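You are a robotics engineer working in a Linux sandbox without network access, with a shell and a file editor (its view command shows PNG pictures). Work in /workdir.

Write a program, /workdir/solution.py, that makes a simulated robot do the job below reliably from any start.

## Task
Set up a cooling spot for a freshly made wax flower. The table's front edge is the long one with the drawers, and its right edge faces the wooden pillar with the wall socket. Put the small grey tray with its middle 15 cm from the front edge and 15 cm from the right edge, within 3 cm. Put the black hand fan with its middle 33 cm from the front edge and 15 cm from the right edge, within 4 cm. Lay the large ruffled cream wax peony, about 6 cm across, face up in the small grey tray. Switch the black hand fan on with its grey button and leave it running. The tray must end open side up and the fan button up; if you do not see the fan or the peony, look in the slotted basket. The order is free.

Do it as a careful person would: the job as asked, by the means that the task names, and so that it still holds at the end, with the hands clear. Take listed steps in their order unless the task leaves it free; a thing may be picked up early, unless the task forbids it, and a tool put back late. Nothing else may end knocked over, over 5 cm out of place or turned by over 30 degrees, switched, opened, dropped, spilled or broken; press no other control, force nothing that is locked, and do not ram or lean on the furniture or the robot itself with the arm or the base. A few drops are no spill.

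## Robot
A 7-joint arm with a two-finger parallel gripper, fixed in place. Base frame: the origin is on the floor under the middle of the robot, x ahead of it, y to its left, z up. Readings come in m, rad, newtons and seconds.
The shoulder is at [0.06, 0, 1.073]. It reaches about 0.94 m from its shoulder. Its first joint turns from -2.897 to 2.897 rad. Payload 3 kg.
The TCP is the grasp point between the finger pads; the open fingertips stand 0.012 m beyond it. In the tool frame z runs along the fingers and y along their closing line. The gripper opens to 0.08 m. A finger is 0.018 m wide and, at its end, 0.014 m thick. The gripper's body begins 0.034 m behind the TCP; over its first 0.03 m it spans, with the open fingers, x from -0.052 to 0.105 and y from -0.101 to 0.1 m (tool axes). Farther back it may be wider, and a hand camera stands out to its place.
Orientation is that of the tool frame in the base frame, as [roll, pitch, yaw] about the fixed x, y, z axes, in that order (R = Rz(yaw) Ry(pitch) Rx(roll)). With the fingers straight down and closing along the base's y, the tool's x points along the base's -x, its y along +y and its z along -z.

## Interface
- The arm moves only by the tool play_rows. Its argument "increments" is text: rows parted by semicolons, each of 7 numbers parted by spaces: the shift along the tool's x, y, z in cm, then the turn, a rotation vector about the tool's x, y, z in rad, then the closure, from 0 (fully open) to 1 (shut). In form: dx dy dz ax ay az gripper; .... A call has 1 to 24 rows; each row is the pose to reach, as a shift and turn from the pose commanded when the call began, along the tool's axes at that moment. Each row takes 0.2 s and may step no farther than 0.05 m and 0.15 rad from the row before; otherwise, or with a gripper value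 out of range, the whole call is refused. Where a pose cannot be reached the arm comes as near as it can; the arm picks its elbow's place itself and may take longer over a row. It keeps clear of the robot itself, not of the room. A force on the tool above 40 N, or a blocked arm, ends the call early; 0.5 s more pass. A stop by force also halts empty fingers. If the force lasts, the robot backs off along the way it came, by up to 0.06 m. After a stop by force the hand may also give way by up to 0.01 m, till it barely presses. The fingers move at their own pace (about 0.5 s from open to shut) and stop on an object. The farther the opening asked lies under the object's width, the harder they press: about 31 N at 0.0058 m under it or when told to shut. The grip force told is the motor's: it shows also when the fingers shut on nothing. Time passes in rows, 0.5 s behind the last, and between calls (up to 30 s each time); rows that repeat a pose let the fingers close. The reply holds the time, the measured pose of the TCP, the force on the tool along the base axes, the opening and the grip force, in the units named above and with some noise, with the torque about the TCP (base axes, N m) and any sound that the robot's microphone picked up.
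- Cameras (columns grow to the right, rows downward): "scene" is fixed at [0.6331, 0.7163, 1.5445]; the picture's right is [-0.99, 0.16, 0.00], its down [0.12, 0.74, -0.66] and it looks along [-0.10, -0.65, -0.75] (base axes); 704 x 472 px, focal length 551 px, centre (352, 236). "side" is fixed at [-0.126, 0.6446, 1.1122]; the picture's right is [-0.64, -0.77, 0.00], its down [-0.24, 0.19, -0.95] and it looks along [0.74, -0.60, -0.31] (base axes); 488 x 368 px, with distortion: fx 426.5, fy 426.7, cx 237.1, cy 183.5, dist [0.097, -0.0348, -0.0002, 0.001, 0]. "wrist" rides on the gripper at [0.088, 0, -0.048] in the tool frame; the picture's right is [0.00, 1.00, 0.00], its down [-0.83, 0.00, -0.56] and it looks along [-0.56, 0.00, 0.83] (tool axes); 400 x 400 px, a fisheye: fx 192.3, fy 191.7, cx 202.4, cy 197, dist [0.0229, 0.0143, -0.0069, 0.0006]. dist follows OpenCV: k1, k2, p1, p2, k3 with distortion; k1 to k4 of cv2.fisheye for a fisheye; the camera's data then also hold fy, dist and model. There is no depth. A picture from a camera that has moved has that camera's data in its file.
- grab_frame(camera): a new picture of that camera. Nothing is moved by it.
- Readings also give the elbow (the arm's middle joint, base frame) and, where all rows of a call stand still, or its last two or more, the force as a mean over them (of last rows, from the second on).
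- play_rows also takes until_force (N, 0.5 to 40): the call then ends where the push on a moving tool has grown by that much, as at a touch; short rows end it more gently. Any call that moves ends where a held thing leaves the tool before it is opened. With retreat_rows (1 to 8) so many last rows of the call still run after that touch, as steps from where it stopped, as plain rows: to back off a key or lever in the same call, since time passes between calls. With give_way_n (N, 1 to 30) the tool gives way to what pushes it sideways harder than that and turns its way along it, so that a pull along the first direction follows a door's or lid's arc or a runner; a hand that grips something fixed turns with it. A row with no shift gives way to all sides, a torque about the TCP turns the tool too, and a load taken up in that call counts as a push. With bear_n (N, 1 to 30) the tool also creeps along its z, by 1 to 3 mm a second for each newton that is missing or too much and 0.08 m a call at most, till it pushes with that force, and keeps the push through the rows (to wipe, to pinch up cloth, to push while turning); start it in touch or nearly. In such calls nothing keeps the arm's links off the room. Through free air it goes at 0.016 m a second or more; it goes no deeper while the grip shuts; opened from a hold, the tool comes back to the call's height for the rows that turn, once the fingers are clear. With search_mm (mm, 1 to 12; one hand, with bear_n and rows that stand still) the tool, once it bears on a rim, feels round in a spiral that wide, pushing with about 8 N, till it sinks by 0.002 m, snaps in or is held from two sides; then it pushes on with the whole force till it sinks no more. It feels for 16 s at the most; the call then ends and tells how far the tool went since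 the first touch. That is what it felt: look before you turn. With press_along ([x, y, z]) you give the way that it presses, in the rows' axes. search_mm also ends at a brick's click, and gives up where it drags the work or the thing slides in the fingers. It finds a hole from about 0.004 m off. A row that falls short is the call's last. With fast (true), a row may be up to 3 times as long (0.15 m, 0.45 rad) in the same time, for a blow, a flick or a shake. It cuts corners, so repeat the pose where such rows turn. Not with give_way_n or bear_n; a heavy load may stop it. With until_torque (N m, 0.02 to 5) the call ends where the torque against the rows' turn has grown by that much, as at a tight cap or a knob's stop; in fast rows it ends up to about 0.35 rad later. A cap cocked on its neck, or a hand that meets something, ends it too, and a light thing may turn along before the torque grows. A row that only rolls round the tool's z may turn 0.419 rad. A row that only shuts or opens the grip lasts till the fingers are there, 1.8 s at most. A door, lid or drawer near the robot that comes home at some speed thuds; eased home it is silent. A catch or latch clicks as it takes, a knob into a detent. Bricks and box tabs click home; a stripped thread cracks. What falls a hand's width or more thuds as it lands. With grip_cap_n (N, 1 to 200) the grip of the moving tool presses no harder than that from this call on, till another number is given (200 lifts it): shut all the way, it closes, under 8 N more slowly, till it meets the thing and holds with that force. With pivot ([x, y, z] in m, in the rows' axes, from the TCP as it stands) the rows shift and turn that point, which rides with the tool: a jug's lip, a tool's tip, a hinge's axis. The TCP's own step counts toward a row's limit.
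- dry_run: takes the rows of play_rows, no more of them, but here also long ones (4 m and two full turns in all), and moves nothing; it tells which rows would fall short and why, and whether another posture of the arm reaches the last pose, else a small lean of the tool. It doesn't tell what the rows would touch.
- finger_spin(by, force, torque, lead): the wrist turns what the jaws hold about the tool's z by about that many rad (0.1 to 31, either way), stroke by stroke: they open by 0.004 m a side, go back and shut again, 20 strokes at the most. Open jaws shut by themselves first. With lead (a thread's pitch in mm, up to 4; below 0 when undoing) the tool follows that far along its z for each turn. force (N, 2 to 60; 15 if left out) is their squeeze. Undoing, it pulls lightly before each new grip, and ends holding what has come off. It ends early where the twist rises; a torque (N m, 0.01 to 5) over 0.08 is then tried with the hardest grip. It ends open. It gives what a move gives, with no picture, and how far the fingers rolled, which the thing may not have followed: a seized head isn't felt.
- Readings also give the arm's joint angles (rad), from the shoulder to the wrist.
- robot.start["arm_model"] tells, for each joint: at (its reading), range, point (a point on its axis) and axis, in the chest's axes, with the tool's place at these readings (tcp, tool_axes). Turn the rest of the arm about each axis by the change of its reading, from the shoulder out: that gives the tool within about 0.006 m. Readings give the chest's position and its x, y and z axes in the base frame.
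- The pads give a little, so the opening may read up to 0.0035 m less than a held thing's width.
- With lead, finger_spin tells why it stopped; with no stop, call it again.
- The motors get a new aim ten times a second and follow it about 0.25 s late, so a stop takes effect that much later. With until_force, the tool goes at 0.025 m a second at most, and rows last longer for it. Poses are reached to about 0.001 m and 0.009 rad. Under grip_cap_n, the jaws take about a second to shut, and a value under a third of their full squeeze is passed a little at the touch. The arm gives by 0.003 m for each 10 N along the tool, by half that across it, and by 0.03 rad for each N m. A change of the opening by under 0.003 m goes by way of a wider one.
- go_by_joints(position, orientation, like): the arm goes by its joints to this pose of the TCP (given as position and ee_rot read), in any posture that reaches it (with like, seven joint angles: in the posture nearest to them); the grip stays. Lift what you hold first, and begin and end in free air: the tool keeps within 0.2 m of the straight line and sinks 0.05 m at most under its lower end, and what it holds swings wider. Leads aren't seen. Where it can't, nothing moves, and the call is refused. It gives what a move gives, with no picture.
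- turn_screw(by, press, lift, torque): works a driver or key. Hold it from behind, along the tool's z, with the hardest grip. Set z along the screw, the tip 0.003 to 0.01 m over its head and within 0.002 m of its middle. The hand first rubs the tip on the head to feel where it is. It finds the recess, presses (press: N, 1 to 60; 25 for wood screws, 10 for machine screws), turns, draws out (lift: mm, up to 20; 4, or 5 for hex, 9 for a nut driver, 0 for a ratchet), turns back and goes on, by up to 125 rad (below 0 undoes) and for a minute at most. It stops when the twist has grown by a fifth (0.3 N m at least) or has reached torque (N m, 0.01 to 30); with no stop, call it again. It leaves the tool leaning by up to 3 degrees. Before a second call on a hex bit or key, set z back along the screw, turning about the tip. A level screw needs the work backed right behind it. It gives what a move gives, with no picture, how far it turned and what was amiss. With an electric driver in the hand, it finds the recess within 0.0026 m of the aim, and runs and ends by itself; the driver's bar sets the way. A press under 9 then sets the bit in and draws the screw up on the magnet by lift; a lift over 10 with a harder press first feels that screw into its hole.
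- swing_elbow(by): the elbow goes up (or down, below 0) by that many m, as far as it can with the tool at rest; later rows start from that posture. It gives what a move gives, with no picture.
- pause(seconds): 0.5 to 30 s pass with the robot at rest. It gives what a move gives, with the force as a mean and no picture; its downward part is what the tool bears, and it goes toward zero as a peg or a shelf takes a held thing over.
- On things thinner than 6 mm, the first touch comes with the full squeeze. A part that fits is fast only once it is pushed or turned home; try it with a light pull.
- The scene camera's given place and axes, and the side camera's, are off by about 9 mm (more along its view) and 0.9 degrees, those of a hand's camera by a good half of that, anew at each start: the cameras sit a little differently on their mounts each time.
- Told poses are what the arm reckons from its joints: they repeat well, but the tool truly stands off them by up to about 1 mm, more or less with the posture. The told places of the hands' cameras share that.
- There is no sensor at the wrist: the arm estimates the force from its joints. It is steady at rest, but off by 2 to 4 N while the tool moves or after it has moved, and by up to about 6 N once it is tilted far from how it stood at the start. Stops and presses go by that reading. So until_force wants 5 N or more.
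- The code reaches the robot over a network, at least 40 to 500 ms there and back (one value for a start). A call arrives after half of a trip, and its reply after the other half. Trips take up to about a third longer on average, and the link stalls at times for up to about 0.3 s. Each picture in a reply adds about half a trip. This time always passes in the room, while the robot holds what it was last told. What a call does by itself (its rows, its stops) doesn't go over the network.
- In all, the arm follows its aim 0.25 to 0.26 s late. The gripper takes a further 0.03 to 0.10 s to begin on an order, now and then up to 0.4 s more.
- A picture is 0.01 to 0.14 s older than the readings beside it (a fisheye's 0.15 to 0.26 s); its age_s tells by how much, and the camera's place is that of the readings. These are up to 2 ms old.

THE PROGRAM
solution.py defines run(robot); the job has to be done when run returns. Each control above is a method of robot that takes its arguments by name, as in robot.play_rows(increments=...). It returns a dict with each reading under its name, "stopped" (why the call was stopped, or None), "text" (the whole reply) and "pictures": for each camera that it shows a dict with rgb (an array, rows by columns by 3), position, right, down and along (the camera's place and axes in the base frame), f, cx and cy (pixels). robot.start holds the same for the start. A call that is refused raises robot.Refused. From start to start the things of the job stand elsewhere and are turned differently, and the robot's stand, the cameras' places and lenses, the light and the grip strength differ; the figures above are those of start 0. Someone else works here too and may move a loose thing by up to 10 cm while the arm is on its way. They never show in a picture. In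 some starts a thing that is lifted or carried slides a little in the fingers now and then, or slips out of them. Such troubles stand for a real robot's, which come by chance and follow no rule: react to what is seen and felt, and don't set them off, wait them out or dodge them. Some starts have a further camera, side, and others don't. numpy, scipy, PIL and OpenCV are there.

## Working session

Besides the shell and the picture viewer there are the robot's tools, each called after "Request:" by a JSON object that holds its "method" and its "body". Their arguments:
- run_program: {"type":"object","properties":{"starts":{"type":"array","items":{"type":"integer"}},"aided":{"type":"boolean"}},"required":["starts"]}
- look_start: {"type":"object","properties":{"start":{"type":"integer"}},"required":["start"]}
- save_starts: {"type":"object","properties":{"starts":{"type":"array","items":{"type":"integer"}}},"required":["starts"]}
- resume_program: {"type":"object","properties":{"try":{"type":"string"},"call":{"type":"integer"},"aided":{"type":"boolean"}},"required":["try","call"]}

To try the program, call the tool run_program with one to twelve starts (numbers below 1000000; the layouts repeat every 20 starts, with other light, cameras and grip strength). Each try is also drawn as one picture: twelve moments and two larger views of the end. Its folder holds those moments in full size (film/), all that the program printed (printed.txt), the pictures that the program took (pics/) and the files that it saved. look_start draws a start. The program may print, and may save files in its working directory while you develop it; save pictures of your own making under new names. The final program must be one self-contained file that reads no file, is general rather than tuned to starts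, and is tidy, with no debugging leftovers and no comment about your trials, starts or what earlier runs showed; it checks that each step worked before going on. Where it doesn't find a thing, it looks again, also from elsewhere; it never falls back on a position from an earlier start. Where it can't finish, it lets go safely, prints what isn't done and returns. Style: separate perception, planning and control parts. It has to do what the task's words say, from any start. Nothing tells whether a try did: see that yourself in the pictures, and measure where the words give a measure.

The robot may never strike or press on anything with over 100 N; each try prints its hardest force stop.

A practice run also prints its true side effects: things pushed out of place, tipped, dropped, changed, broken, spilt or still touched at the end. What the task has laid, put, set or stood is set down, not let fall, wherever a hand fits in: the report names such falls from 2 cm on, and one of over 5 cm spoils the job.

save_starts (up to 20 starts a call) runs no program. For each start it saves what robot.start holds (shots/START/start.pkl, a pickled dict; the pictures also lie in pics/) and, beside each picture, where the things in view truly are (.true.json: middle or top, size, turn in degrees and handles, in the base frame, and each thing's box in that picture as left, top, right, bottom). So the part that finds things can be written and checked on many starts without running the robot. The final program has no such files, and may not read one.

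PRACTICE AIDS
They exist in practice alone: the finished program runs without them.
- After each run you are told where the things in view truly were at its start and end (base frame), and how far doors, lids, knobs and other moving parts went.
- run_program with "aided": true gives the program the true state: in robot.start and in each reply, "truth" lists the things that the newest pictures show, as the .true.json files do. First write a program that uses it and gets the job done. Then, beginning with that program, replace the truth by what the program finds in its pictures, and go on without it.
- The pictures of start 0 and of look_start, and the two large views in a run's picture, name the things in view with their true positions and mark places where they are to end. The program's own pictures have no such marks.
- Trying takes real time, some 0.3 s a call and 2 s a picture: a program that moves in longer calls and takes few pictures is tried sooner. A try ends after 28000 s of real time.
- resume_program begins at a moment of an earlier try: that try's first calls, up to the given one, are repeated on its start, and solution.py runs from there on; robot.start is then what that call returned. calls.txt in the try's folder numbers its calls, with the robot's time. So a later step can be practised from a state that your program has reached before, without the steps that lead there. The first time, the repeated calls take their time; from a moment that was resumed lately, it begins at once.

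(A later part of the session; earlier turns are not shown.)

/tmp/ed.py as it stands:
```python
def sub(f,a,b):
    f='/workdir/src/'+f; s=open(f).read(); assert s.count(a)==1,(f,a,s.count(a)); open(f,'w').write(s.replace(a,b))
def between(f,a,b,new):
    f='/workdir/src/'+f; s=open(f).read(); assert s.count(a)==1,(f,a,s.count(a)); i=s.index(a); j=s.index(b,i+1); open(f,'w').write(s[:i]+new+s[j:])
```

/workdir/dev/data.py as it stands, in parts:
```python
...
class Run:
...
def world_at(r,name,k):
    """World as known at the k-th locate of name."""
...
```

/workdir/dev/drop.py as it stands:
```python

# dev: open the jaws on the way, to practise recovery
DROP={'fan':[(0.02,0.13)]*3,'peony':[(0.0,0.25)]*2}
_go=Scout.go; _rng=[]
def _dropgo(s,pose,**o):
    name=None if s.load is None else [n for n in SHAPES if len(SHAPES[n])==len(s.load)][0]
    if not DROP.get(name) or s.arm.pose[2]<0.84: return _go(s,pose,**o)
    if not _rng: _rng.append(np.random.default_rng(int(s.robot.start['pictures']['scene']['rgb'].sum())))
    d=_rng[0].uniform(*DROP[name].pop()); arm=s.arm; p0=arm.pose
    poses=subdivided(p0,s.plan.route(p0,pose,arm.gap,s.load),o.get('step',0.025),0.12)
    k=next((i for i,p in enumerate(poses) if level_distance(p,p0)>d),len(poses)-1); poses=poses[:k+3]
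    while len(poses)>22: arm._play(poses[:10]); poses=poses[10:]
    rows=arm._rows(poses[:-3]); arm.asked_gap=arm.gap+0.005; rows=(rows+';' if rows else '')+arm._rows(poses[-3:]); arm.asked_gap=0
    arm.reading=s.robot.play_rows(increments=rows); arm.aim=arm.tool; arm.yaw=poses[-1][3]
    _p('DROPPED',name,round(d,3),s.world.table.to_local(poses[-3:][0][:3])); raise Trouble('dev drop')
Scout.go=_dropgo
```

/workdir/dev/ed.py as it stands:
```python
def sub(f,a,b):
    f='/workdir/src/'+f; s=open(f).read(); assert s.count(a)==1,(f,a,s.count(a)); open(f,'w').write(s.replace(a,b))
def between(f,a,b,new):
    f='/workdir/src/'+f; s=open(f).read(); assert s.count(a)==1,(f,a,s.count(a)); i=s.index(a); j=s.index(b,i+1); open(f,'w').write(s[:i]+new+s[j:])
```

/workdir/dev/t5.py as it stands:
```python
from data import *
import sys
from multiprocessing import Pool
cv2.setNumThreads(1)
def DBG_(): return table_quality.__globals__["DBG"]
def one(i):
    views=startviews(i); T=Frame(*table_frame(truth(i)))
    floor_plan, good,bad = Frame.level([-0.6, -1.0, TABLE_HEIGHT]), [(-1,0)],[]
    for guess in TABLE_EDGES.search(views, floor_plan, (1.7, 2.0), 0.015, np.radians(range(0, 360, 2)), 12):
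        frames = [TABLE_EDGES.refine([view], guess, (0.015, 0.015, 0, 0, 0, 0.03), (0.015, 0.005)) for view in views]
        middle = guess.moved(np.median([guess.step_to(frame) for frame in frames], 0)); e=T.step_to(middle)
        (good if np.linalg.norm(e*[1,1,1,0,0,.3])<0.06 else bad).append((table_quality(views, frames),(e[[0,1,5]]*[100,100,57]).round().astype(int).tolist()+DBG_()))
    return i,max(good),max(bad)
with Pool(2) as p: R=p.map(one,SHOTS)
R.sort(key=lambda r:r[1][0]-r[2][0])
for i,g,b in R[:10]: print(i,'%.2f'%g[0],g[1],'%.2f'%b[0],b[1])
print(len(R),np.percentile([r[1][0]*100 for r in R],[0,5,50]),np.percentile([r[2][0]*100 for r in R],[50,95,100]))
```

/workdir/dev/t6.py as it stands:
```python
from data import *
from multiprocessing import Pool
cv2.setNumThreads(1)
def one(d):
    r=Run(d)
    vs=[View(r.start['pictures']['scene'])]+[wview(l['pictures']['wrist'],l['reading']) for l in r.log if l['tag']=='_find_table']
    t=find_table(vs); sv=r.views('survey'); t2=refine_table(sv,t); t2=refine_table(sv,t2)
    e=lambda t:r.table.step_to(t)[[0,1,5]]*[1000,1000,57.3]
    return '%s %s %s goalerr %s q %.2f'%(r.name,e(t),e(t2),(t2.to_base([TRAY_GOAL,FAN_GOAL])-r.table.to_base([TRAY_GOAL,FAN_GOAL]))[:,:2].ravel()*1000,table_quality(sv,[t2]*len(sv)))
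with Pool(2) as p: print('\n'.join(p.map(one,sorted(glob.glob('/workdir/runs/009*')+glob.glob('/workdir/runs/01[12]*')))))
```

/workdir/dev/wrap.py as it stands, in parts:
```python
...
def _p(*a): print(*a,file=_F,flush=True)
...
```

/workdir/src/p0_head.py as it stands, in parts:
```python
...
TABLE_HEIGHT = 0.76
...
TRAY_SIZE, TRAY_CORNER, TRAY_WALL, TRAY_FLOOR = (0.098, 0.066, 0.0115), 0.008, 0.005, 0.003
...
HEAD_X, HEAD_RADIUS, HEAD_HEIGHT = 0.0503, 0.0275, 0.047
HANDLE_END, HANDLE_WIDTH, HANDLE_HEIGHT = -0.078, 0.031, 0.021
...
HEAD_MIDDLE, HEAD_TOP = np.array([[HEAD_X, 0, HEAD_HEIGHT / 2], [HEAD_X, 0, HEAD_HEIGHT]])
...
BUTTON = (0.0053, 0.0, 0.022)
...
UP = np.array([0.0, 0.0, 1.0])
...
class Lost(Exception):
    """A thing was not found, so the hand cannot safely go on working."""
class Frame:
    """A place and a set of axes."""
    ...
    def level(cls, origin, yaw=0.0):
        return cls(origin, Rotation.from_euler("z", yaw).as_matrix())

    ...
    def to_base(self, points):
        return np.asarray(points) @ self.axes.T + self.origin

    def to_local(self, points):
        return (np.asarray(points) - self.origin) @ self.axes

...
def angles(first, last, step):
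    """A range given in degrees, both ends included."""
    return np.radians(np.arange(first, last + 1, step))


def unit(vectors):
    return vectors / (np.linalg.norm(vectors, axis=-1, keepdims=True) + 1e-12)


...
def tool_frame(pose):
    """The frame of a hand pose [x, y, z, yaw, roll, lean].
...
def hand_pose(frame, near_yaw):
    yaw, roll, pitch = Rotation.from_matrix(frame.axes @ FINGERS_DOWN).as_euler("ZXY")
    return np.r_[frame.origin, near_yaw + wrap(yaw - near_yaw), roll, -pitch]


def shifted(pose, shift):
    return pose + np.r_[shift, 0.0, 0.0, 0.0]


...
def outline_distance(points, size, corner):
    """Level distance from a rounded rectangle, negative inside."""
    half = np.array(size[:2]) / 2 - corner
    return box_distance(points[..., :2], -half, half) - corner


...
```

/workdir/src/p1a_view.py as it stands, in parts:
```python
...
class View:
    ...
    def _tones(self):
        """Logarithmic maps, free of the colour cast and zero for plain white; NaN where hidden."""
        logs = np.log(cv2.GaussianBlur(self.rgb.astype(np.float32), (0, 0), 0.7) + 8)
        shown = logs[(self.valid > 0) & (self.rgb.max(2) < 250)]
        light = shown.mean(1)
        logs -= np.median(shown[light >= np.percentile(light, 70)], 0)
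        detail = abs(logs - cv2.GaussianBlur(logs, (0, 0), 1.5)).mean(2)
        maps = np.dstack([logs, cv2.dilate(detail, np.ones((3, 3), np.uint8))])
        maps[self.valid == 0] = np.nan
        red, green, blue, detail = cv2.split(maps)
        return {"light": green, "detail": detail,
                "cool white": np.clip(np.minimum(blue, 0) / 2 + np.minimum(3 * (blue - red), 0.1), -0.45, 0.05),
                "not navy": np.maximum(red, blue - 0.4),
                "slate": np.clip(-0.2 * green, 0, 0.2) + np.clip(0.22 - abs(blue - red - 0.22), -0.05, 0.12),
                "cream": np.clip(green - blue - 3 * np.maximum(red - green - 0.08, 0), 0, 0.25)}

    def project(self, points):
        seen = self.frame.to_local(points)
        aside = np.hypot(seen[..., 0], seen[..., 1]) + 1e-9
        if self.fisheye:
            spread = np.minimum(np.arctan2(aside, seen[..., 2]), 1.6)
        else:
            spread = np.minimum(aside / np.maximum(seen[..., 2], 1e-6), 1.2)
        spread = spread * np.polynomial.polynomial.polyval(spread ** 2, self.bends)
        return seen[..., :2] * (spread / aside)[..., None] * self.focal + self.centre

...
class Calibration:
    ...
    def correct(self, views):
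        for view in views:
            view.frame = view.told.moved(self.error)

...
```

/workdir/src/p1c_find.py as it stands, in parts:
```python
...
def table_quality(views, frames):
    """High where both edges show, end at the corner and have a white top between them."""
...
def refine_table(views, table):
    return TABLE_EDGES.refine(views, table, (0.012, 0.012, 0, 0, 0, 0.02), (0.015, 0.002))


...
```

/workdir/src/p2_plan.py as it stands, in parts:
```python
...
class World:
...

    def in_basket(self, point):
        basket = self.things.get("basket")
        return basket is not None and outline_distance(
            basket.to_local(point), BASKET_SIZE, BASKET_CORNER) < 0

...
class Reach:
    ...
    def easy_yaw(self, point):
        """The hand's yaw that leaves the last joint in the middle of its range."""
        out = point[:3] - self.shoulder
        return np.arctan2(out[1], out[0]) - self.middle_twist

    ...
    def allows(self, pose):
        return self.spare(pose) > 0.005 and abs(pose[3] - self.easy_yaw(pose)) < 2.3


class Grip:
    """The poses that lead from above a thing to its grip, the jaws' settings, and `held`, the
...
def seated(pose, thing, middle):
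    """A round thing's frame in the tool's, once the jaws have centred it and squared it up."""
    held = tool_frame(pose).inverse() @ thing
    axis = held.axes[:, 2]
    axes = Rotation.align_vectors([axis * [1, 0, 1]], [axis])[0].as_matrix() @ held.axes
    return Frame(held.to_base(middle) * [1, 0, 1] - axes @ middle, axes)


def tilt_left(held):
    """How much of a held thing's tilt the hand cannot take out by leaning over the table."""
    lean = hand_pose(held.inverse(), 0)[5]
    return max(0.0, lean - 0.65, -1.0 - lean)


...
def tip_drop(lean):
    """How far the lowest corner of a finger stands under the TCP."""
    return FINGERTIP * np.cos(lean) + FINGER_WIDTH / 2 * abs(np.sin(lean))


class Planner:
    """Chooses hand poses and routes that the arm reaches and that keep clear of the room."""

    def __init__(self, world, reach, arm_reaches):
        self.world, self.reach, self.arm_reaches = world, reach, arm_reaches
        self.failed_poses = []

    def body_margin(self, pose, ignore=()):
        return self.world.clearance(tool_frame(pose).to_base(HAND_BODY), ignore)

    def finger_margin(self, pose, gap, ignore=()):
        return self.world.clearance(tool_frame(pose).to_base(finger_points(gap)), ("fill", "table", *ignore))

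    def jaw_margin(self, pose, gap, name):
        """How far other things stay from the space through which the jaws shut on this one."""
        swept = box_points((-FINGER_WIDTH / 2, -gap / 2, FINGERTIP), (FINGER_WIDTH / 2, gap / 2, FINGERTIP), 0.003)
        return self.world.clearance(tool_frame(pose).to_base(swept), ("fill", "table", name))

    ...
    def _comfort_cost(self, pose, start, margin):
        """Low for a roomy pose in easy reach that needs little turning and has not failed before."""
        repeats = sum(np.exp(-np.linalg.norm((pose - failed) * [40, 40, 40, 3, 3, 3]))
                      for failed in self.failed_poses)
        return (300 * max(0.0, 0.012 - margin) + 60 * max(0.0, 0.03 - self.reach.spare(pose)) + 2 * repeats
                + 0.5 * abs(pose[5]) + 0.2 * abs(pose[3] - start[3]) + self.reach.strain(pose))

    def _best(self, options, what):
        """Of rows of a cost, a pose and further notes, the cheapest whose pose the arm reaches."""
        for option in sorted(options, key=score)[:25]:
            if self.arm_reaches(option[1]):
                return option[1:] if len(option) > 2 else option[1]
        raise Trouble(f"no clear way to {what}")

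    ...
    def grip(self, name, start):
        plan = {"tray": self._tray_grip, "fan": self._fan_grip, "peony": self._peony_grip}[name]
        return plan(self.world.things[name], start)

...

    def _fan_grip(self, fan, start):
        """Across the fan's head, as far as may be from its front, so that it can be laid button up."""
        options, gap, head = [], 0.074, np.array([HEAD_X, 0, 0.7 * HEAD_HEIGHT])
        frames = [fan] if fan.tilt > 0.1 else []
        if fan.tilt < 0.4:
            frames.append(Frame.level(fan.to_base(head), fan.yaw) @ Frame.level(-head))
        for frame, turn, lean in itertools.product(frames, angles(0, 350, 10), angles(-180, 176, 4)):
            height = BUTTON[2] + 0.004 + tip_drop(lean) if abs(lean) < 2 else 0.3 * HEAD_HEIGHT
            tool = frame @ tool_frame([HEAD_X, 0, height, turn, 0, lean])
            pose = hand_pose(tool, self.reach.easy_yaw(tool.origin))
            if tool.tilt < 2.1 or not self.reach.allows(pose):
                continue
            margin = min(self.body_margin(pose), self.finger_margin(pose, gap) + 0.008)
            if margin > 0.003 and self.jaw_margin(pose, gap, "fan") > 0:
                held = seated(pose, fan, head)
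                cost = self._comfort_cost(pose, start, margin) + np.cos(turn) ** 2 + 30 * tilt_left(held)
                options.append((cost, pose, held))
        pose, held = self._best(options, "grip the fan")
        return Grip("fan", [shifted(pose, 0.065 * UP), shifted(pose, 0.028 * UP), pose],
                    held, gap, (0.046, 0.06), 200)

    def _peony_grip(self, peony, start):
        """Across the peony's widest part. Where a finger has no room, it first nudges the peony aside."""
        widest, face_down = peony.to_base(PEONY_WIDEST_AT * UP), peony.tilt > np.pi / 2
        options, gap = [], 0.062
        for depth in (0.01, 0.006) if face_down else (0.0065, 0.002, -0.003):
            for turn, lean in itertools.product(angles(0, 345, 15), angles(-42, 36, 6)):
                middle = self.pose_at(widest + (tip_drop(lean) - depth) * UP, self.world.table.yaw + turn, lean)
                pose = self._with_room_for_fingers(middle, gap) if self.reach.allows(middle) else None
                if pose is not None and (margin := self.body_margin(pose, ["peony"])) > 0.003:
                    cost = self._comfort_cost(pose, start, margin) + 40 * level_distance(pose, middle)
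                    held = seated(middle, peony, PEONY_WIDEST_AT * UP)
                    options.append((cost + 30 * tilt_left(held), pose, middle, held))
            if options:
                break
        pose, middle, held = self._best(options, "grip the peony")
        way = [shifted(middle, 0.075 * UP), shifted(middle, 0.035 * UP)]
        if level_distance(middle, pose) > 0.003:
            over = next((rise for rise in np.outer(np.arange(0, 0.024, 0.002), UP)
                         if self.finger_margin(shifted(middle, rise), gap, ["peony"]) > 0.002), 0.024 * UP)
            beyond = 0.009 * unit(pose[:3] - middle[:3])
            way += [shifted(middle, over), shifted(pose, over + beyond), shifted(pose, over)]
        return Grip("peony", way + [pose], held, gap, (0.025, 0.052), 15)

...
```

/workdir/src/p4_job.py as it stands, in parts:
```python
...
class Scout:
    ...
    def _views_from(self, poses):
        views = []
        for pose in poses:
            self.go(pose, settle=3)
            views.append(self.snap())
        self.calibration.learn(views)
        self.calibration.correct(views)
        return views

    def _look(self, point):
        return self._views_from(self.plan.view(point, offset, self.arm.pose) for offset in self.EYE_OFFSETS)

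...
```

```bash
cd /workdir/dev; python3 - <<'E'
from ed import *
f='p2_plan.py'
between(f,'    def _fan_grip','    def _peony_grip','''    def _fan_grip(self, fan, start):
        """Across the fan's head, as far as may be from its front, so that it can be laid button up."""
        options, head = [], np.array([HEAD_X, 0, 0.7 * HEAD_HEIGHT])
        frames = [fan] if fan.tilt > 0.1 else []
        if fan.tilt < 0.4:
            frames.append(Frame.level(fan.to_base(head), fan.yaw) @ Frame.level(-head))
        for frame, turn, lean in itertools.product(frames, angles(0, 350, 10), angles(-180, 176, 4)):
            height = BUTTON[2] + 0.004 + tip_drop(lean) if abs(lean) < 2 else 0.3 * HEAD_HEIGHT
            tool = frame @ tool_frame([HEAD_X, 0, height, turn, 0, lean])
            rise = unit(UP - tool.axes[2, 1] * tool.axes[:, 1])
            for extra_cost, gap, short in ((0, 0.074, 0), (0.5, 0.066, 0), (1.5, 0.066, 0.007)):
                pose = hand_pose(tool @ Frame.level(-short * UP), self.reach.easy_yaw(tool.origin))
                if tool.tilt < 2.1 or not self.reach.allows(pose) or (body := self.body_margin(pose)) < 0.003:
                    continue
                fingers = min(self.finger_margin(shifted(pose, back * rise), gap) for back in (0, 0.012, 0.024))
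                if fingers > 0.002 and self.jaw_margin(pose, gap, "fan") > 0:
                    held = seated(pose, fan, head)
                    cost = self._comfort_cost(pose, start, min(body, fingers + 0.008)) + np.cos(turn) ** 2
                    options.append((cost + extra_cost + 30 * tilt_left(held), pose, rise, held, gap))
        pose, rise, held, gap = self._best(options, "grip the fan")
        near = shifted(pose, 0.028 * rise)
        return Grip("fan", [shifted(near, 0.037 * UP), near, pose], held, gap, (0.046, 0.06), 200)

''')
sub(f,'''        options, gap = [], 0.062
''','''        options, gap, deepest = [], 0.062, widest[2] - self.world.floor_under(widest) - 0.0015
''')
sub(f,"        for depth in (0.01, 0.006) if face_down else (0.0065, 0.002, -0.003):","        for depth in np.minimum((0.01, 0.006) if face_down else (0.0065, 0.002, -0.003), deepest):")
sub(f,'''    def in_basket(self, point):''','''    def floor_under(self, point):
        in_tray = outline_distance(self.things["tray"].to_local(point), TRAY_SIZE, TRAY_CORNER) < 0
        return TABLE_HEIGHT + TRAY_FLOOR * in_tray

    def in_basket(self, point):''')
f='p1a_view.py'
between(f,'        red, green, blue, detail =','    def project','''        red, green, blue, detail = cv2.split(maps)
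        cool_white = np.clip(np.minimum(blue, 0) / 2 + np.minimum(3 * (blue - red), 0.1), -0.45, 0.05)
        return {"light": green, "detail": detail,
                "cool white": cool_white * (self.rgb[..., 2] < 248),
                "not navy": np.maximum(red, blue - 0.4),
                "slate": np.clip(-0.2 * green, 0, 0.2) + np.clip(0.22 - abs(blue - red - 0.22), -0.05, 0.12),
                "cream": np.clip(green - blue - 3 * np.maximum(red - green - 0.08, 0), 0, 0.25)}

''')
E
cat > t1.py <<'E'
from data import *
r=Run('012_start46')
for k in (0,1,2,3,8):
  w,p,s=world_at(r,'fan',k); t=time.time()
  try:
    g=p.grip('fan',s); print(g.way[-1].round(3).tolist(),g.gap,np.degrees(tilt_left(g.held)),time.time()-t, p.body_margin(g.way[-1]),p.body_margin(g.way[1]),w.things['fan'].to_local(g.way[-1][:3])*1000)
  except Trouble as e: print(e,time.time()-t)
E
python3 t1.py; OMP_NUM_THREADS=1 python3 t6.py | cut -c1-120;  OMP_NUM_THREADS=1 python3 t5.py | sed -n '1,4p;$p'
```

```text
[0.811, 0.341, 0.849, -0.054, 0.0, 0.489] 0.074 0.0 1.8178093433380127 0.013349289847671532 0.015947488713716984 [50.3  0.  40.8]
no clear way to grip the fan 1.4734892845153809
no clear way to grip the fan 1.4555611610412598
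no clear way to grip the fan 1.416236400604248
no clear way to grip the fan 1.4856419563293457
009_start0 [-13.2  -4.3  -0.4] [-0.1 -3.6  0.1] goalerr [-0.4 -3.3 -0.4 -3. ] q 0.38
009_start1 [-1.4 -3.7 -0.5] [ 1.6 -2.5  0. ] goalerr [ 2.8 -0.6  2.8 -0.6] q 0.40
011_start22 [-2.6 -2.  -0.4] [ 1.  -2.6  0.2] goalerr [ 0.5 -2.1  0.5 -1.5] q 0.36
011_start23 [-5.4 -6.9 -0. ] [ 0.2 -3.4  0.3] goalerr [-0.5 -2.6 -0.5 -1.7] q 0.38
011_start26 [ 5.2  1.4 -0.1] [ 2.8 -1.3  0.1] goalerr [ 2.6 -1.1  2.6 -0.9] q 0.43
011_start29 [ 1.9 -8.  -0.4] [ 3.6 -3.7  0.1] goalerr [ 3.3 -3.4  3.3 -3. ] q 0.43
011_start30 [-0.3  0.6 -0.2] [ 1.2 -2.5  0.2] goalerr [ 0.7 -2.1  0.7 -1.5] q 0.40
011_start31 [-1.1 -5.6  0.3] [ 2.8 -3.4  0.1] goalerr [ 2.5 -3.1  2.5 -2.8] q 0.43
012_start42 [-4.1 -1.3 -0.1] [ 0.  -1.7 -0. ] goalerr [ 0.1 -1.8  0.1 -1.9] q 0.42
012_start43 [ 1.  -6.9 -0. ] [ 0.6 -4.3  0. ] goalerr [ 0.5 -4.2  0.5 -4.1] q 0.44
012_start44 [-8.6  6.   0.3] [ 0.6 -3.7  0.2] goalerr [ 0.1 -3.1  0.1 -2.4] q 0.42
012_start46 [-4.9 -3.8 -0.2] [ 0.5 -2.4  0.1] goalerr [ 0.3 -2.2  0.3 -1.9] q 0.42
012_start47 [-3.  4.  0.] [ 3.1 -2.   0.3] goalerr [ 2.4 -1.3  2.4 -0.5] q 0.44
012_start48 [-1.3 -6.2  0.3] [-1.  -2.8 -0.1] goalerr [-0.8 -2.9 -0.8 -3.1] q 0.45
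201 -1.00 0 0.46 [8, -1, 0, 0.57, 0.02, 0.06, 0.9]
124 0.31 [-1, -1, 0, 0.34, 0.01, 0.01, 0.91] 0.23 [-6, 2, -10, 0.25, -0.13, -0.02, 0.9]
10 0.23 [0, 1, 0, 0.33, 0.07, -0.06, 0.9] 0.14 [7, 1, 0, 0.17, -0.11, -0.02, 0.86]
131 0.31 [0, 0, 0, 0.42, 0.08, -0.03, 0.9] 0.13 [0, 51, -89, 0.15, 0.0, 0.0, 0.89]
80 [-100.    30.7   46.1] [ 8.7 22.8 46. ]
```

```bash
cd /workdir/dev; python3 - <<'E'
from ed import *
f='p2_plan.py'
between(f,'    def _fan_grip','    def _peony_grip','''    def _fan_grip(self, fan, start):
        """Across the fan's head, as far as may be from its front, so that it can be laid button up."""
        options = []
        for (cost, tool), gap in itertools.product(head_holds(fan), (0.074, 0.066)):
            pose = hand_pose(tool, self.reach.easy_yaw(tool.origin))
            if not self.reach.allows(pose) or (body := self.body_margin(pose)) < 0.003:
                continue
            rise = unit(UP - tool.axes[2, 1] * tool.axes[:, 1])
            fingers = min(self.finger_margin(shifted(pose, back * rise), gap) for back in (0, 0.012, 0.024))
            if fingers > 0.002 and self.jaw_margin(pose, gap, "fan") > 0:
                held = seated(pose, fan, (HEAD_MIDDLE + HEAD_TOP) / 2)
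                cost += self._comfort_cost(pose, start, min(body, fingers + 0.008)) + 30 * tilt_left(held)
                options.append((cost - 60 * gap, pose, rise, held, gap))
        pose, rise, held, gap = self._best(options, "grip the fan")
        near = shifted(pose, 0.028 * rise)
        return Grip("fan", [shifted(near, 0.037 * UP), near, pose], held, gap, (0.046, 0.06), 200)

''')
sub(f,'''class Planner:''','''def head_holds(fan):
    """Tool frames from above that put the jaws across the fan's head, each with a cost."""
    frames, middle = [fan] if fan.tilt > 0.1 else [], (HEAD_MIDDLE + HEAD_TOP) / 2
    if fan.tilt < 0.4:
        frames.append(Frame.level(fan.to_base(middle), fan.yaw) @ Frame.level(-middle))
    for frame, turn, lean in itertools.product(frames, angles(0, 350, 10), angles(-180, 176, 4)):
        if (frame @ tool_frame([0, 0, 0, turn, 0, lean])).tilt < 2.1:
            continue
        heights = [BUTTON[2] + 0.004 + tip_drop(lean)] if abs(lean) < 1.2 else [0.014, 0.035, 0.039, 0.044]
        for height, short in itertools.product(heights, (0, 0.007)):
            tool = frame @ tool_frame([HEAD_X, 0, height, turn, 0, lean]) @ Frame.level(-short * UP)
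            yield np.cos(turn) ** 2 + 200 * short + 50 * abs(height - HEAD_MIDDLE[2]), tool


class Planner:''')
f='p4_job.py'
sub(f,'''        self.calibration.correct(views)
        world.table = refine_table(views, world.table)
''','''        self.calibration.correct(views)
        world.table = refine_table(views, world.table)
        if table_quality(views, [world.table] * len(views)) < 0.15:
            raise Lost("the table's edges were not confirmed")
''')
E
python3 t1.py
```

```text
[0.811, 0.341, 0.849, -0.054, 0.0, 0.489] 0.074 0.0 1.929891586303711 0.013345120769465991 0.01594159737016909 [50.3  0.  40.8]
no clear way to grip the fan 3.9098827838897705
no clear way to grip the fan 3.793180227279663
no clear way to grip the fan 4.2275707721710205
no clear way to grip the fan 4.200568199157715
```

```bash
cd /workdir/dev; cat > t7.py <<'E'
from data import *
r=Run('012_start46')
w,p,s=world_at(r,'fan',1); fan=w.things['fan']; R=[]
for c,tool in head_holds(fan):
    pose=hand_pose(tool,p.reach.easy_yaw(tool.origin)); gap=0.066
    if not p.reach.allows(pose): continue
    rise = unit(UP - tool.axes[2, 1] * tool.axes[:, 1])
    m=[p.body_margin(pose)]
    if m[0]<-0.005: continue
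    m+=[min(p.finger_margin(shifted(pose, back * rise), gap,[ig]) for back in (0, 0.012, 0.024)) for ig in ('fan','basket')]+[p.jaw_margin(pose,gap,'fan')]
    R.append((min(m),np.array(m)*1000,pose[3:]*57,fan.to_local(pose[:3])*1000))
R.sort(key=score,reverse=True)
for x in R[:8]: print(*x[1:])
print(w.table.to_local(fan.to_base([HEAD_TOP,[HANDLE_END,0,0.01]]))*1000)
E
python3 t7.py
```

```text
[-1.  -0.9  2.7  4. ] [-11.7  -1.   29.2] [51.4  6.  35.5]
[ 1.1  5.7 -1.   9.4] [-11.8   9.   25.2] [50.3  6.3 31.9]
[ 1.1 -1.2 -0.8  5.9] [-11.7  -1.   29.2] [51.4  6.  31.5]
[-1.5 -1.2 -0.3  5.5] [-11.7  -1.   25.2] [51.4  6.2 31.9]
[-1.6 -0.8  2.7  4.2] [-11.7  -1.   33.1] [51.3  5.7 35.1]
[ 0.  -1.9  3.5 16.3] [-11.1 -40.8  40.9] [54.3  3.3  9.3]
[-1.5 -1.9  0.3 18.6] [-11.1 -40.8  44.9] [50.3  0.  14. ]
[-1.9 -1.2 -1.2  6.3] [-11.7  -1.   33.1] [51.3  5.7 31.1]
[[558.2 224.7  77. ]
 [495.3 108.6  57.4]]
```

```bash
cd /workdir; cat >> dev/wrap.py <<'E'
import builtins
def print(*a,**k):
    if k: return builtins.print(*a,**k)
    _p('PRINT',*a)
    if str(a[0]).startswith(('All','Not','Stopped')): builtins.print(*a)
E
./build.sh dev/wrap.py dev/drop.py
```

```text
(no output)
```

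Request:
{"method": "run_program", "body": {"starts": [48,41,53,54,45,61], "aided": true}}

```text
start 48: the program ran to its end; ended at 896 s after 518 calls; force stops 0; side effects: black hand fan was let fall 5 cm into its place; picture: runs/016_start48/film.png
truly, at the start (base frame, m): small weighing tray middle [0.552, 0.408, 0.766], turned -109.0 degrees; white desk top top [0.54, 0.3, 0.76], turned -90.0 degrees; black hand fan middle [0.851, 0.292, 0.831], turned -103.0 degrees; large wax peony middle [0.849, 0.179, 0.826], turned -70.0 degrees; small weighing tray top [0.552, 0.408, 0.763], turned -109.0 degrees; black hand fan button middle [0.852, 0.298, 0.829], slid to -0.0 (shut 0.0, open 0.002); tare button middle [0.5, 0.504, 0.783], slid to -0.0 (shut 0.0, open 0.002); scale power button middle [0.606, 0.505, 0.784], slid to -0.0 (shut 0.0, open 0.002)
truly, at the end (base frame, m): small weighing tray middle [0.481, 0.257, 0.766], turned -109.0 degrees; white desk top top [0.54, 0.3, 0.76], turned -90.0 degrees; black hand fan middle [0.661, 0.259, 0.783], turned -99.0 degrees; large wax peony middle [0.482, 0.258, 0.778], turned 81.0 degrees; small weighing tray top [0.481, 0.257, 0.763], turned -109.0 degrees; black hand fan button middle [0.662, 0.265, 0.781], slid to -0.0 (shut 0.0, open 0.002); black hand fan rotor middle [0.669, 0.309, 0.796], turned to 5068884.8 degrees (shut 0.0, open 360.0); small five-petal silicone mould middle [0.81, 0.193, 0.798], turned -90.0 degrees; blue hand fan button middle [0.813, 0.289, 0.808], slid to -0.0 (shut 0.0, open 0.002); stick box middle [0.81, 0.224, 0.775], turned -90.0 degrees; blue hand fan middle [0.813, 0.298, 0.792], turned -86.0 degrees; blue hand fan rotor middle [0.81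, 0.337, 0.803], turned to -0.0 degrees (shut 0.0, open 360.0); slotted basket middle [0.831, 0.263, 0.795], turned -90.0 degrees; wick tab box middle [0.863, 0.186, 0.788], turned -90.0 degrees; seven-petal silicone mould middle [0.684, 0.448, 0.771], turned -75.0 degrees; wick box middle [0.863, 0.294, 0.786], turned -90.0 degrees
truly, parts that move: black hand fan button slides from 0 (shut) to 2 (open) mm: -0 at the start, -0 to 1.1 on the way, -0 at the end; tare button slides from 0 (shut) to 2 (open) mm: -0 at the start, -0 to -0 on the way, -0 at the end; scale power button slides from 0 (shut) to 2 (open) mm: -0 at the start, -0 to -0 on the way, -0 at the end; blue hand fan button slides from 0 (shut) to 2 (open) mm: -0 at the start, -0 to -0 on the way, -0 at the end; blue hand fan rotor turns from 0 (shut) to 360 (open) degrees: 0 at the start, 0 to 0 on the way, -0 at the end; black hand fan rotor turns from 0 (shut) to 360 (open) degrees: 0 at the start, 0 to 5.06888e+06 on the way, 5.06888e+06 at the end; lockable drawer slides from 0 (shut) to 330 (open) mm: 0 at the start, 0 to 0 on the way, 0 at the end
All done.

start 41: the program ran to its end; ended at 599 s after 364 calls; force stops 0; side effects: none; picture: runs/016_start41/film.png
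truly, at the start (base frame, m): small weighing tray middle [0.044, 0.69, 0.766], turned -64.0 degrees; white desk top top [0.099, 0.594, 0.76], turned -45.0 degrees; black hand fan middle [0.324, 0.808, 0.831], turned -58.0 degrees; large wax peony middle [0.403, 0.727, 0.826], turned -25.0 degrees; small weighing tray top [0.044, 0.69, 0.763], turned -64.0 degrees; black hand fan button middle [0.321, 0.813, 0.829], slid to -0.0 (shut 0.0, open 0.002)
truly, at the end (base frame, m): small weighing tray middle [0.088, 0.522, 0.766], turned -65.0 degrees; white desk top top [0.099, 0.594, 0.76], turned -45.0 degrees; black hand fan middle [0.213, 0.645, 0.783], turned -25.0 degrees; large wax peony middle [0.089, 0.521, 0.778], turned -56.0 degrees; small weighing tray top [0.088, 0.522, 0.763], turned -65.0 degrees; black hand fan button middle [0.208, 0.647, 0.781], slid to -0.0 (shut 0.0, open 0.002); black hand fan rotor middle [0.167, 0.666, 0.796], turned to 1952984.0 degrees (shut 0.0, open 360.0); small five-petal silicone mould middle [0.366, 0.711, 0.798], turned -44.0 degrees; blue hand fan button middle [0.3, 0.777, 0.808], slid to -0.0 (shut 0.0, open 0.002); stick box middle [0.344, 0.731, 0.775], turned -45.0 degrees; blue hand fan middle [0.294, 0.783, 0.792], turned -42.0 degrees; blue hand fan rotor middle [0.265, 0.809, 0.803], turned to -0.0 degrees (shut 0.0, open 360.0); slotted basket middle [0.332, 0.773, 0.795], turned -45.0 degrees; wick tab box middle [0.412, 0.736, 0.788], turned -45.0 degrees; seven-petal silicone mould middle [0.096, 0.8, 0.771], turned -30.0 degrees; wick box middle [0.334, 0.814, 0.786], turned -45.0 degrees
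truly, parts that move: black hand fan button slides from 0 (shut) to 2 (open) mm: -0 at the start, -0 to 1.1 on the way, -0 at the end; tare button slides from 0 (shut) to 2 (open) mm: -0 at the start, -0 to -0 on the way, -0 at the end; blue hand fan button slides from 0 (shut) to 2 (open) mm: -0 at the start, -0 to -0 on the way, -0 at the end; scale power button slides from 0 (shut) to 2 (open) mm: -0 at the start, -0 to -0 on the way, -0 at the end; blue hand fan rotor turns from 0 (shut) to 360 (open) degrees: 0 at the start, 0 to 0 on the way, -0 at the end; black hand fan rotor turns from 0 (shut) to 360 (open) degrees: 0 at the start, -0.4 to 1.95298e+06 on the way, 1.95298e+06 at the end; lockable drawer slides from 0 (shut) to 330 (open) mm: 0 at the start, 0 to 0 on the way, 0 at the end
All done.

start 53: the program ran to its end; ended at 2001 s after 737 calls; force stops 0; side effects: black hand fan was let fall 3 cm into its place; picture: runs/016_start53/film.png
truly, at the start (base frame, m): small weighing tray middle [0.561, 0.425, 0.766], turned -109.0 degrees; white desk top top [0.54, 0.3, 0.76], turned -90.0 degrees; black hand fan middle [0.851, 0.292, 0.831], turned -103.0 degrees; large wax peony middle [0.849, 0.179, 0.826], turned -70.0 degrees; small weighing tray top [0.561, 0.425, 0.763], turned -109.0 degrees; black hand fan button middle [0.852, 0.298, 0.829], slid to -0.0 (shut 0.0, open 0.002); tare button middle [0.5, 0.504, 0.783], slid to -0.0 (shut 0.0, open 0.002); scale power button middle [0.606, 0.505, 0.784], slid to -0.0 (shut 0.0, open 0.002); drawer lock middle [0.346, 0.48, 0.712], turned to -0.0 degrees (shut 0.0, open 90.0); seven-petal silicone mould middle [0.684, 0.448, 0.771], turned -75.0 degrees; blue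 hand fan button middle [0.812, 0.287, 0.808], slid to -0.0 (shut 0.0, open 0.002); small five-petal silicone mould middle [0.81, 0.192, 0.798], turned -90.0 degrees
truly, at the end (base frame, m): small weighing tray middle [0.481, 0.258, 0.766], turned -110.0 degrees; white desk top top [0.54, 0.3, 0.76], turned -90.0 degrees; black hand fan middle [0.841, 0.277, 0.831], turned -106.0 degrees; large wax peony middle [0.48, 0.258, 0.778], turned -138.0 degrees; small weighing tray top [0.481, 0.258, 0.763], turned -110.0 degrees; small five-petal silicone mould middle [0.809, 0.192, 0.798], turned -90.0 degrees; blue hand fan button middle [0.809, 0.292, 0.808], slid to -0.0 (shut 0.0, open 0.002); stick box middle [0.809, 0.223, 0.775], turned -90.0 degrees; blue hand fan middle [0.807, 0.3, 0.792], turned -81.0 degrees; blue hand fan rotor middle [0.801, 0.339, 0.803], turned to -0.1 degrees (shut 0.0, open 360.0); slotted basket middle [0.831, 0.262, 0.795], turned -90.0 degrees; wick tab box middle [0.862, 0.179, 0.788], turned -90.0 degrees; seven-petal silicone mould middle [0.684, 0.448, 0.771], turned -75.0 degrees; wick box middle [0.862, 0.289, 0.786], turned -90.0 degrees; scale power button middle [0.606, 0.505, 0.784], slid to -0.0 (shut 0.0, open 0.002); tare button middle [0.5, 0.504, 0.783], slid to -0.0 (shut 0.0, open 0.002)
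truly, parts that move: black hand fan button slides from 0 (shut) to 2 (open) mm: -0 at the start, -0 to -0 on the way, -0 at the end; tare button slides from 0 (shut) to 2 (open) mm: -0 at the start, -0 to -0 on the way, -0 at the end; scale power button slides from 0 (shut) to 2 (open) mm: -0 at the start, -0 to -0 on the way, -0 at the end; drawer lock turns from 0 (shut) to 90 (open) degrees: -0 at the start, -0 to -0 on the way, -0 at the end; blue hand fan button slides from 0 (shut) to 2 (open) mm: -0 at the start, -0 to -0 on the way, -0 at the end; blue hand fan rotor turns from 0 (shut) to 360 (open) degrees: 0 at the start, -0.1 to 0 on the way, -0.1 at the end; black hand fan rotor turns from 0 (shut) to 360 (open) degrees: 0 at the start, 0 to 0.1 on the way, 0.1 at the end; lockable drawer slides from 0 (shut) to 330 (open) mm: 0 at the start, 0 to 0 on the way, 0 at the end
Not done: the fan in its place; the fan running

start 54: the program ran to its end; ended at 1847 s after 712 calls; force stops 0; side effects: black hand fan was let fall 4 cm into its place; picture: runs/016_start54/film.png
truly, at the start (base frame, m): small weighing tray middle [0.532, 0.408, 0.766], turned -109.0 degrees; white desk top top [0.54, 0.3, 0.76], turned -90.0 degrees; black hand fan middle [0.851, 0.292, 0.831], turned -103.0 degrees; large wax peony middle [0.849, 0.179, 0.826], turned -70.0 degrees; small weighing tray top [0.532, 0.408, 0.763], turned -109.0 degrees; black hand fan button middle [0.852, 0.298, 0.829], slid to -0.0 (shut 0.0, open 0.002); tare button middle [0.5, 0.504, 0.783], slid to -0.0 (shut 0.0, open 0.002); digital scale middle [0.55, 0.603, 0.78], turned 0.0 degrees
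truly, at the end (base frame, m): small weighing tray middle [0.48, 0.259, 0.766], turned -110.0 degrees; white desk top top [0.54, 0.3, 0.76], turned -90.0 degrees; black hand fan middle [0.834, 0.272, 0.828], turned -124.0 degrees; large wax peony middle [0.479, 0.259, 0.778], turned -17.0 degrees; small weighing tray top [0.48, 0.259, 0.763], turned -110.0 degrees; small five-petal silicone mould middle [0.81, 0.192, 0.798], turned -90.0 degrees; blue hand fan button middle [0.812, 0.294, 0.808], slid to -0.0 (shut 0.0, open 0.002); stick box middle [0.81, 0.223, 0.775], turned -90.0 degrees; blue hand fan middle [0.811, 0.302, 0.792], turned -84.0 degrees; blue hand fan rotor middle [0.807, 0.341, 0.804], turned to -0.0 degrees (shut 0.0, open 360.0); slotted basket middle [0.831, 0.262, 0.795], turned -90.0 degrees; wick tab box middle [0.862, 0.179, 0.788], turned -90.0 degrees; seven-petal silicone mould middle [0.684, 0.448, 0.771], turned -75.0 degrees; wick box middle [0.863, 0.289, 0.786], turned -90.0 degrees; scale power button middle [0.606, 0.505, 0.784], slid to -0.0 (shut 0.0, open 0.002); tare button middle [0.5, 0.504, 0.783], slid to -0.0 (shut 0.0, open 0.002)
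truly, parts that move: black hand fan button slides from 0 (shut) to 2 (open) mm: -0 at the start, -0 to -0 on the way, -0 at the end; tare button slides from 0 (shut) to 2 (open) mm: -0 at the start, -0 to -0 on the way, -0 at the end; scale power button slides from 0 (shut) to 2 (open) mm: -0 at the start, -0 to -0 on the way, -0 at the end; blue hand fan button slides from 0 (shut) to 2 (open) mm: -0 at the start, -0 to -0 on the way, -0 at the end; blue hand fan rotor turns from 0 (shut) to 360 (open) degrees: 0 at the start, 0 to 0 on the way, -0 at the end; black hand fan rotor turns from 0 (shut) to 360 (open) degrees: 0 at the start, 0 to 0.1 on the way, -0 at the end; lockable drawer slides from 0 (shut) to 330 (open) mm: 0 at the start, 0 to 0 on the way, 0 at the end
Not done: the fan in its place; the fan running

start 45: the program ran to its end; ended at 1104 s after 534 calls; force stops 0; side effects: none; picture: runs/016_start45/film.png
truly, at the start (base frame, m): small weighing tray middle [0.497, 0.427, 0.766], turned -109.0 degrees; white desk top top [0.49, 0.3, 0.76], turned -90.0 degrees; black hand fan middle [0.801, 0.292, 0.831], turned -103.0 degrees; large wax peony middle [0.799, 0.179, 0.826], turned -70.0 degrees; small weighing tray top [0.497, 0.427, 0.763], turned -109.0 degrees; black hand fan button middle [0.802, 0.297, 0.829], slid to -0.0 (shut 0.0, open 0.002); tare button middle [0.45, 0.504, 0.783], slid to -0.0 (shut 0.0, open 0.002); small five-petal silicone mould middle [0.76, 0.192, 0.798], turned -90.0 degrees; scale power button middle [0.556, 0.505, 0.784], slid to -0.0 (shut 0.0, open 0.002); blue hand fan button middle [0.762, 0.287, 0.808], slid to -0.0 (shut 0.0, open 0.002); seven-petal silicone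 mould middle [0.634, 0.448, 0.771], turned -75.0 degrees; stick box middle [0.76, 0.223, 0.775], turned -90.0 degrees; blue hand fan rotor middle [0.759, 0.335, 0.803], turned to 0.0 degrees (shut 0.0, open 360.0); blue hand fan middle [0.761, 0.296, 0.792], turned -87.0 degrees; slotted basket middle [0.781, 0.262, 0.795], turned -90.0 degrees; drawer lock middle [0.296, 0.48, 0.712], turned to -0.0 degrees (shut 0.0, open 90.0)
truly, at the end (base frame, m): small weighing tray middle [0.428, 0.251, 0.766], turned -109.0 degrees; white desk top top [0.49, 0.3, 0.76], turned -90.0 degrees; black hand fan middle [0.612, 0.256, 0.783], turned 120.0 degrees; large wax peony middle [0.427, 0.246, 0.778], turned -175.0 degrees; small weighing tray top [0.428, 0.251, 0.763], turned -109.0 degrees; black hand fan button middle [0.615, 0.251, 0.781], slid to -0.0 (shut 0.0, open 0.002); black hand fan rotor middle [0.637, 0.213, 0.796], turned to 7116103.1 degrees (shut 0.0, open 360.0); small five-petal silicone mould middle [0.773, 0.199, 0.798], turned -82.0 degrees; blue hand fan button middle [0.764, 0.293, 0.808], slid to -0.0 (shut 0.0, open 0.002); stick box middle [0.771, 0.225, 0.775], turned -88.0 degrees; blue hand fan middle [0.764, 0.301, 0.792], turned -88.0 degrees; blue hand fan rotor middle [0.762, 0.34, 0.803], turned to -0.0 degrees (shut 0.0, open 360.0); slotted basket middle [0.785, 0.265, 0.795], turned -89.0 degrees; seven-petal silicone mould middle [0.634, 0.448, 0.771], turned -75.0 degrees; wick tab box middle [0.822, 0.185, 0.788], turned -88.0 degrees; wick box middle [0.818, 0.294, 0.786], turned -88.0 degrees
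truly, parts that move: black hand fan button slides from 0 (shut) to 2 (open) mm: -0 at the start, -0 to 1.1 on the way, -0 at the end; tare button slides from 0 (shut) to 2 (open) mm: -0 at the start, -0 to -0 on the way, -0 at the end; scale power button slides from 0 (shut) to 2 (open) mm: -0 at the start, -0 to -0 on the way, -0 at the end; blue hand fan button slides from 0 (shut) to 2 (open) mm: -0 at the start, -0 to -0 on the way, -0 at the end; blue hand fan rotor turns from 0 (shut) to 360 (open) degrees: 0 at the start, 0 to 0 on the way, -0 at the end; drawer lock turns from 0 (shut) to 90 (open) degrees: -0 at the start, -0 to -0 on the way, -0 at the end; black hand fan rotor turns from 0 (shut) to 360 (open) degrees: 0 at the start, -0.2 to 7.1161e+06 on the way, 7.1161e+06 at the end; lockable drawer slides from 0 (shut) to 330 (open) mm: 0 at the start, 0 to 0 on the way, 0 at the end
All done.

start 61: the program ran to its end; ended at 697 s after 419 calls; force stops 0; side effects: none; picture: runs/016_start61/film.png
truly, at the start (base frame, m): small weighing tray middle [0.044, 0.69, 0.766], turned -64.0 degrees; white desk top top [0.099, 0.594, 0.76], turned -45.0 degrees; black hand fan middle [0.324, 0.808, 0.831], turned -58.0 degrees; large wax peony middle [0.403, 0.727, 0.826], turned -25.0 degrees; small weighing tray top [0.044, 0.69, 0.763], turned -64.0 degrees; black hand fan button middle [0.321, 0.813, 0.829], slid to -0.0 (shut 0.0, open 0.002); small five-petal silicone mould middle [0.366, 0.708, 0.798], turned -45.0 degrees; wick tab box middle [0.412, 0.736, 0.788], turned -45.0 degrees
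truly, at the end (base frame, m): small weighing tray middle [0.087, 0.522, 0.766], turned -65.0 degrees; white desk top top [0.099, 0.594, 0.76], turned -45.0 degrees; black hand fan middle [0.215, 0.651, 0.783], turned -75.0 degrees; large wax peony middle [0.086, 0.52, 0.778], turned -132.0 degrees; small weighing tray top [0.087, 0.522, 0.763], turned -65.0 degrees; black hand fan button middle [0.213, 0.656, 0.781], slid to -0.0 (shut 0.0, open 0.002); black hand fan rotor middle [0.202, 0.699, 0.796], turned to 1818045.8 degrees (shut 0.0, open 360.0); small five-petal silicone mould middle [0.369, 0.706, 0.798], turned -42.0 degrees; blue hand fan button middle [0.291, 0.777, 0.808], slid to -0.0 (shut 0.0, open 0.002); stick box middle [0.345, 0.731, 0.775], turned -45.0 degrees; blue hand fan middle [0.285, 0.783, 0.792], turned -48.0 degrees; blue hand fan rotor middle [0.259, 0.812, 0.803], turned to 0.0 degrees (shut 0.0, open 360.0); slotted basket middle [0.332, 0.773, 0.795], turned -45.0 degrees; wick tab box middle [0.411, 0.739, 0.788], turned -45.0 degrees; seven-petal silicone mould middle [0.096, 0.8, 0.771], turned -30.0 degrees; wick box middle [0.335, 0.815, 0.786], turned -45.0 degrees
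truly, parts that move: black hand fan button slides from 0 (shut) to 2 (open) mm: -0 at the start, -0 to 1.1 on the way, -0 at the end; tare button slides from 0 (shut) to 2 (open) mm: -0 at the start, -0 to -0 on the way, -0 at the end; scale power button slides from 0 (shut) to 2 (open) mm: -0 at the start, -0 to -0 on the way, -0 at the end; blue hand fan button slides from 0 (shut) to 2 (open) mm: -0 at the start, -0 to -0 on the way, -0 at the end; blue hand fan rotor turns from 0 (shut) to 360 (open) degrees: 0 at the start, 0 to 0 on the way, 0 at the end; black hand fan rotor turns from 0 (shut) to 360 (open) degrees: 0 at the start, -0.2 to 1.81805e+06 on the way, 1.81805e+06 at the end; lockable drawer slides from 0 (shut) to 330 (open) mm: 0 at the start, 0 to 0 on the way, 0 at the end
All done.
```

```bash
cd /workdir && cat build.sh show.sh && wc -l src/*.py && ls runs | tail -20 && ./show.sh runs/016_start48 2>&1 | tail -80
```

```text
#!/bin/sh
# ./build.sh [dev extras...]  -> solution.py
cd /workdir; cat src/p*.py "$@" > solution.py; python3 -m py_compile solution.py
#!/bin/sh
# brief view of a try's log
grep -v '^  [0-9]' /workdir/runs/$1/out.txt | grep -v 'DRY\|^== look\|^   fit 3\|^== _release\|^== still\|^== fan_runs' | sed 's/ cal .*//' | cut -c1-170 | uniq
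  196 src/p0_head.py
  125 src/p1a_view.py
  117 src/p1b_pattern.py
  193 src/p1c_find.py
  352 src/p2_plan.py
   75 src/p3_ctrl.py
  282 src/p4_job.py
 1340 total
009_start1
010_start1
011_start22
011_start23
011_start26
011_start29
011_start30
011_start31
012_start42
012_start43
012_start44
012_start46
012_start47
012_start48
016_start41
016_start45
016_start48
016_start53
016_start54
016_start61
grep: /workdir/runs/runs/016_start48/out.txt: No such file or directory
```

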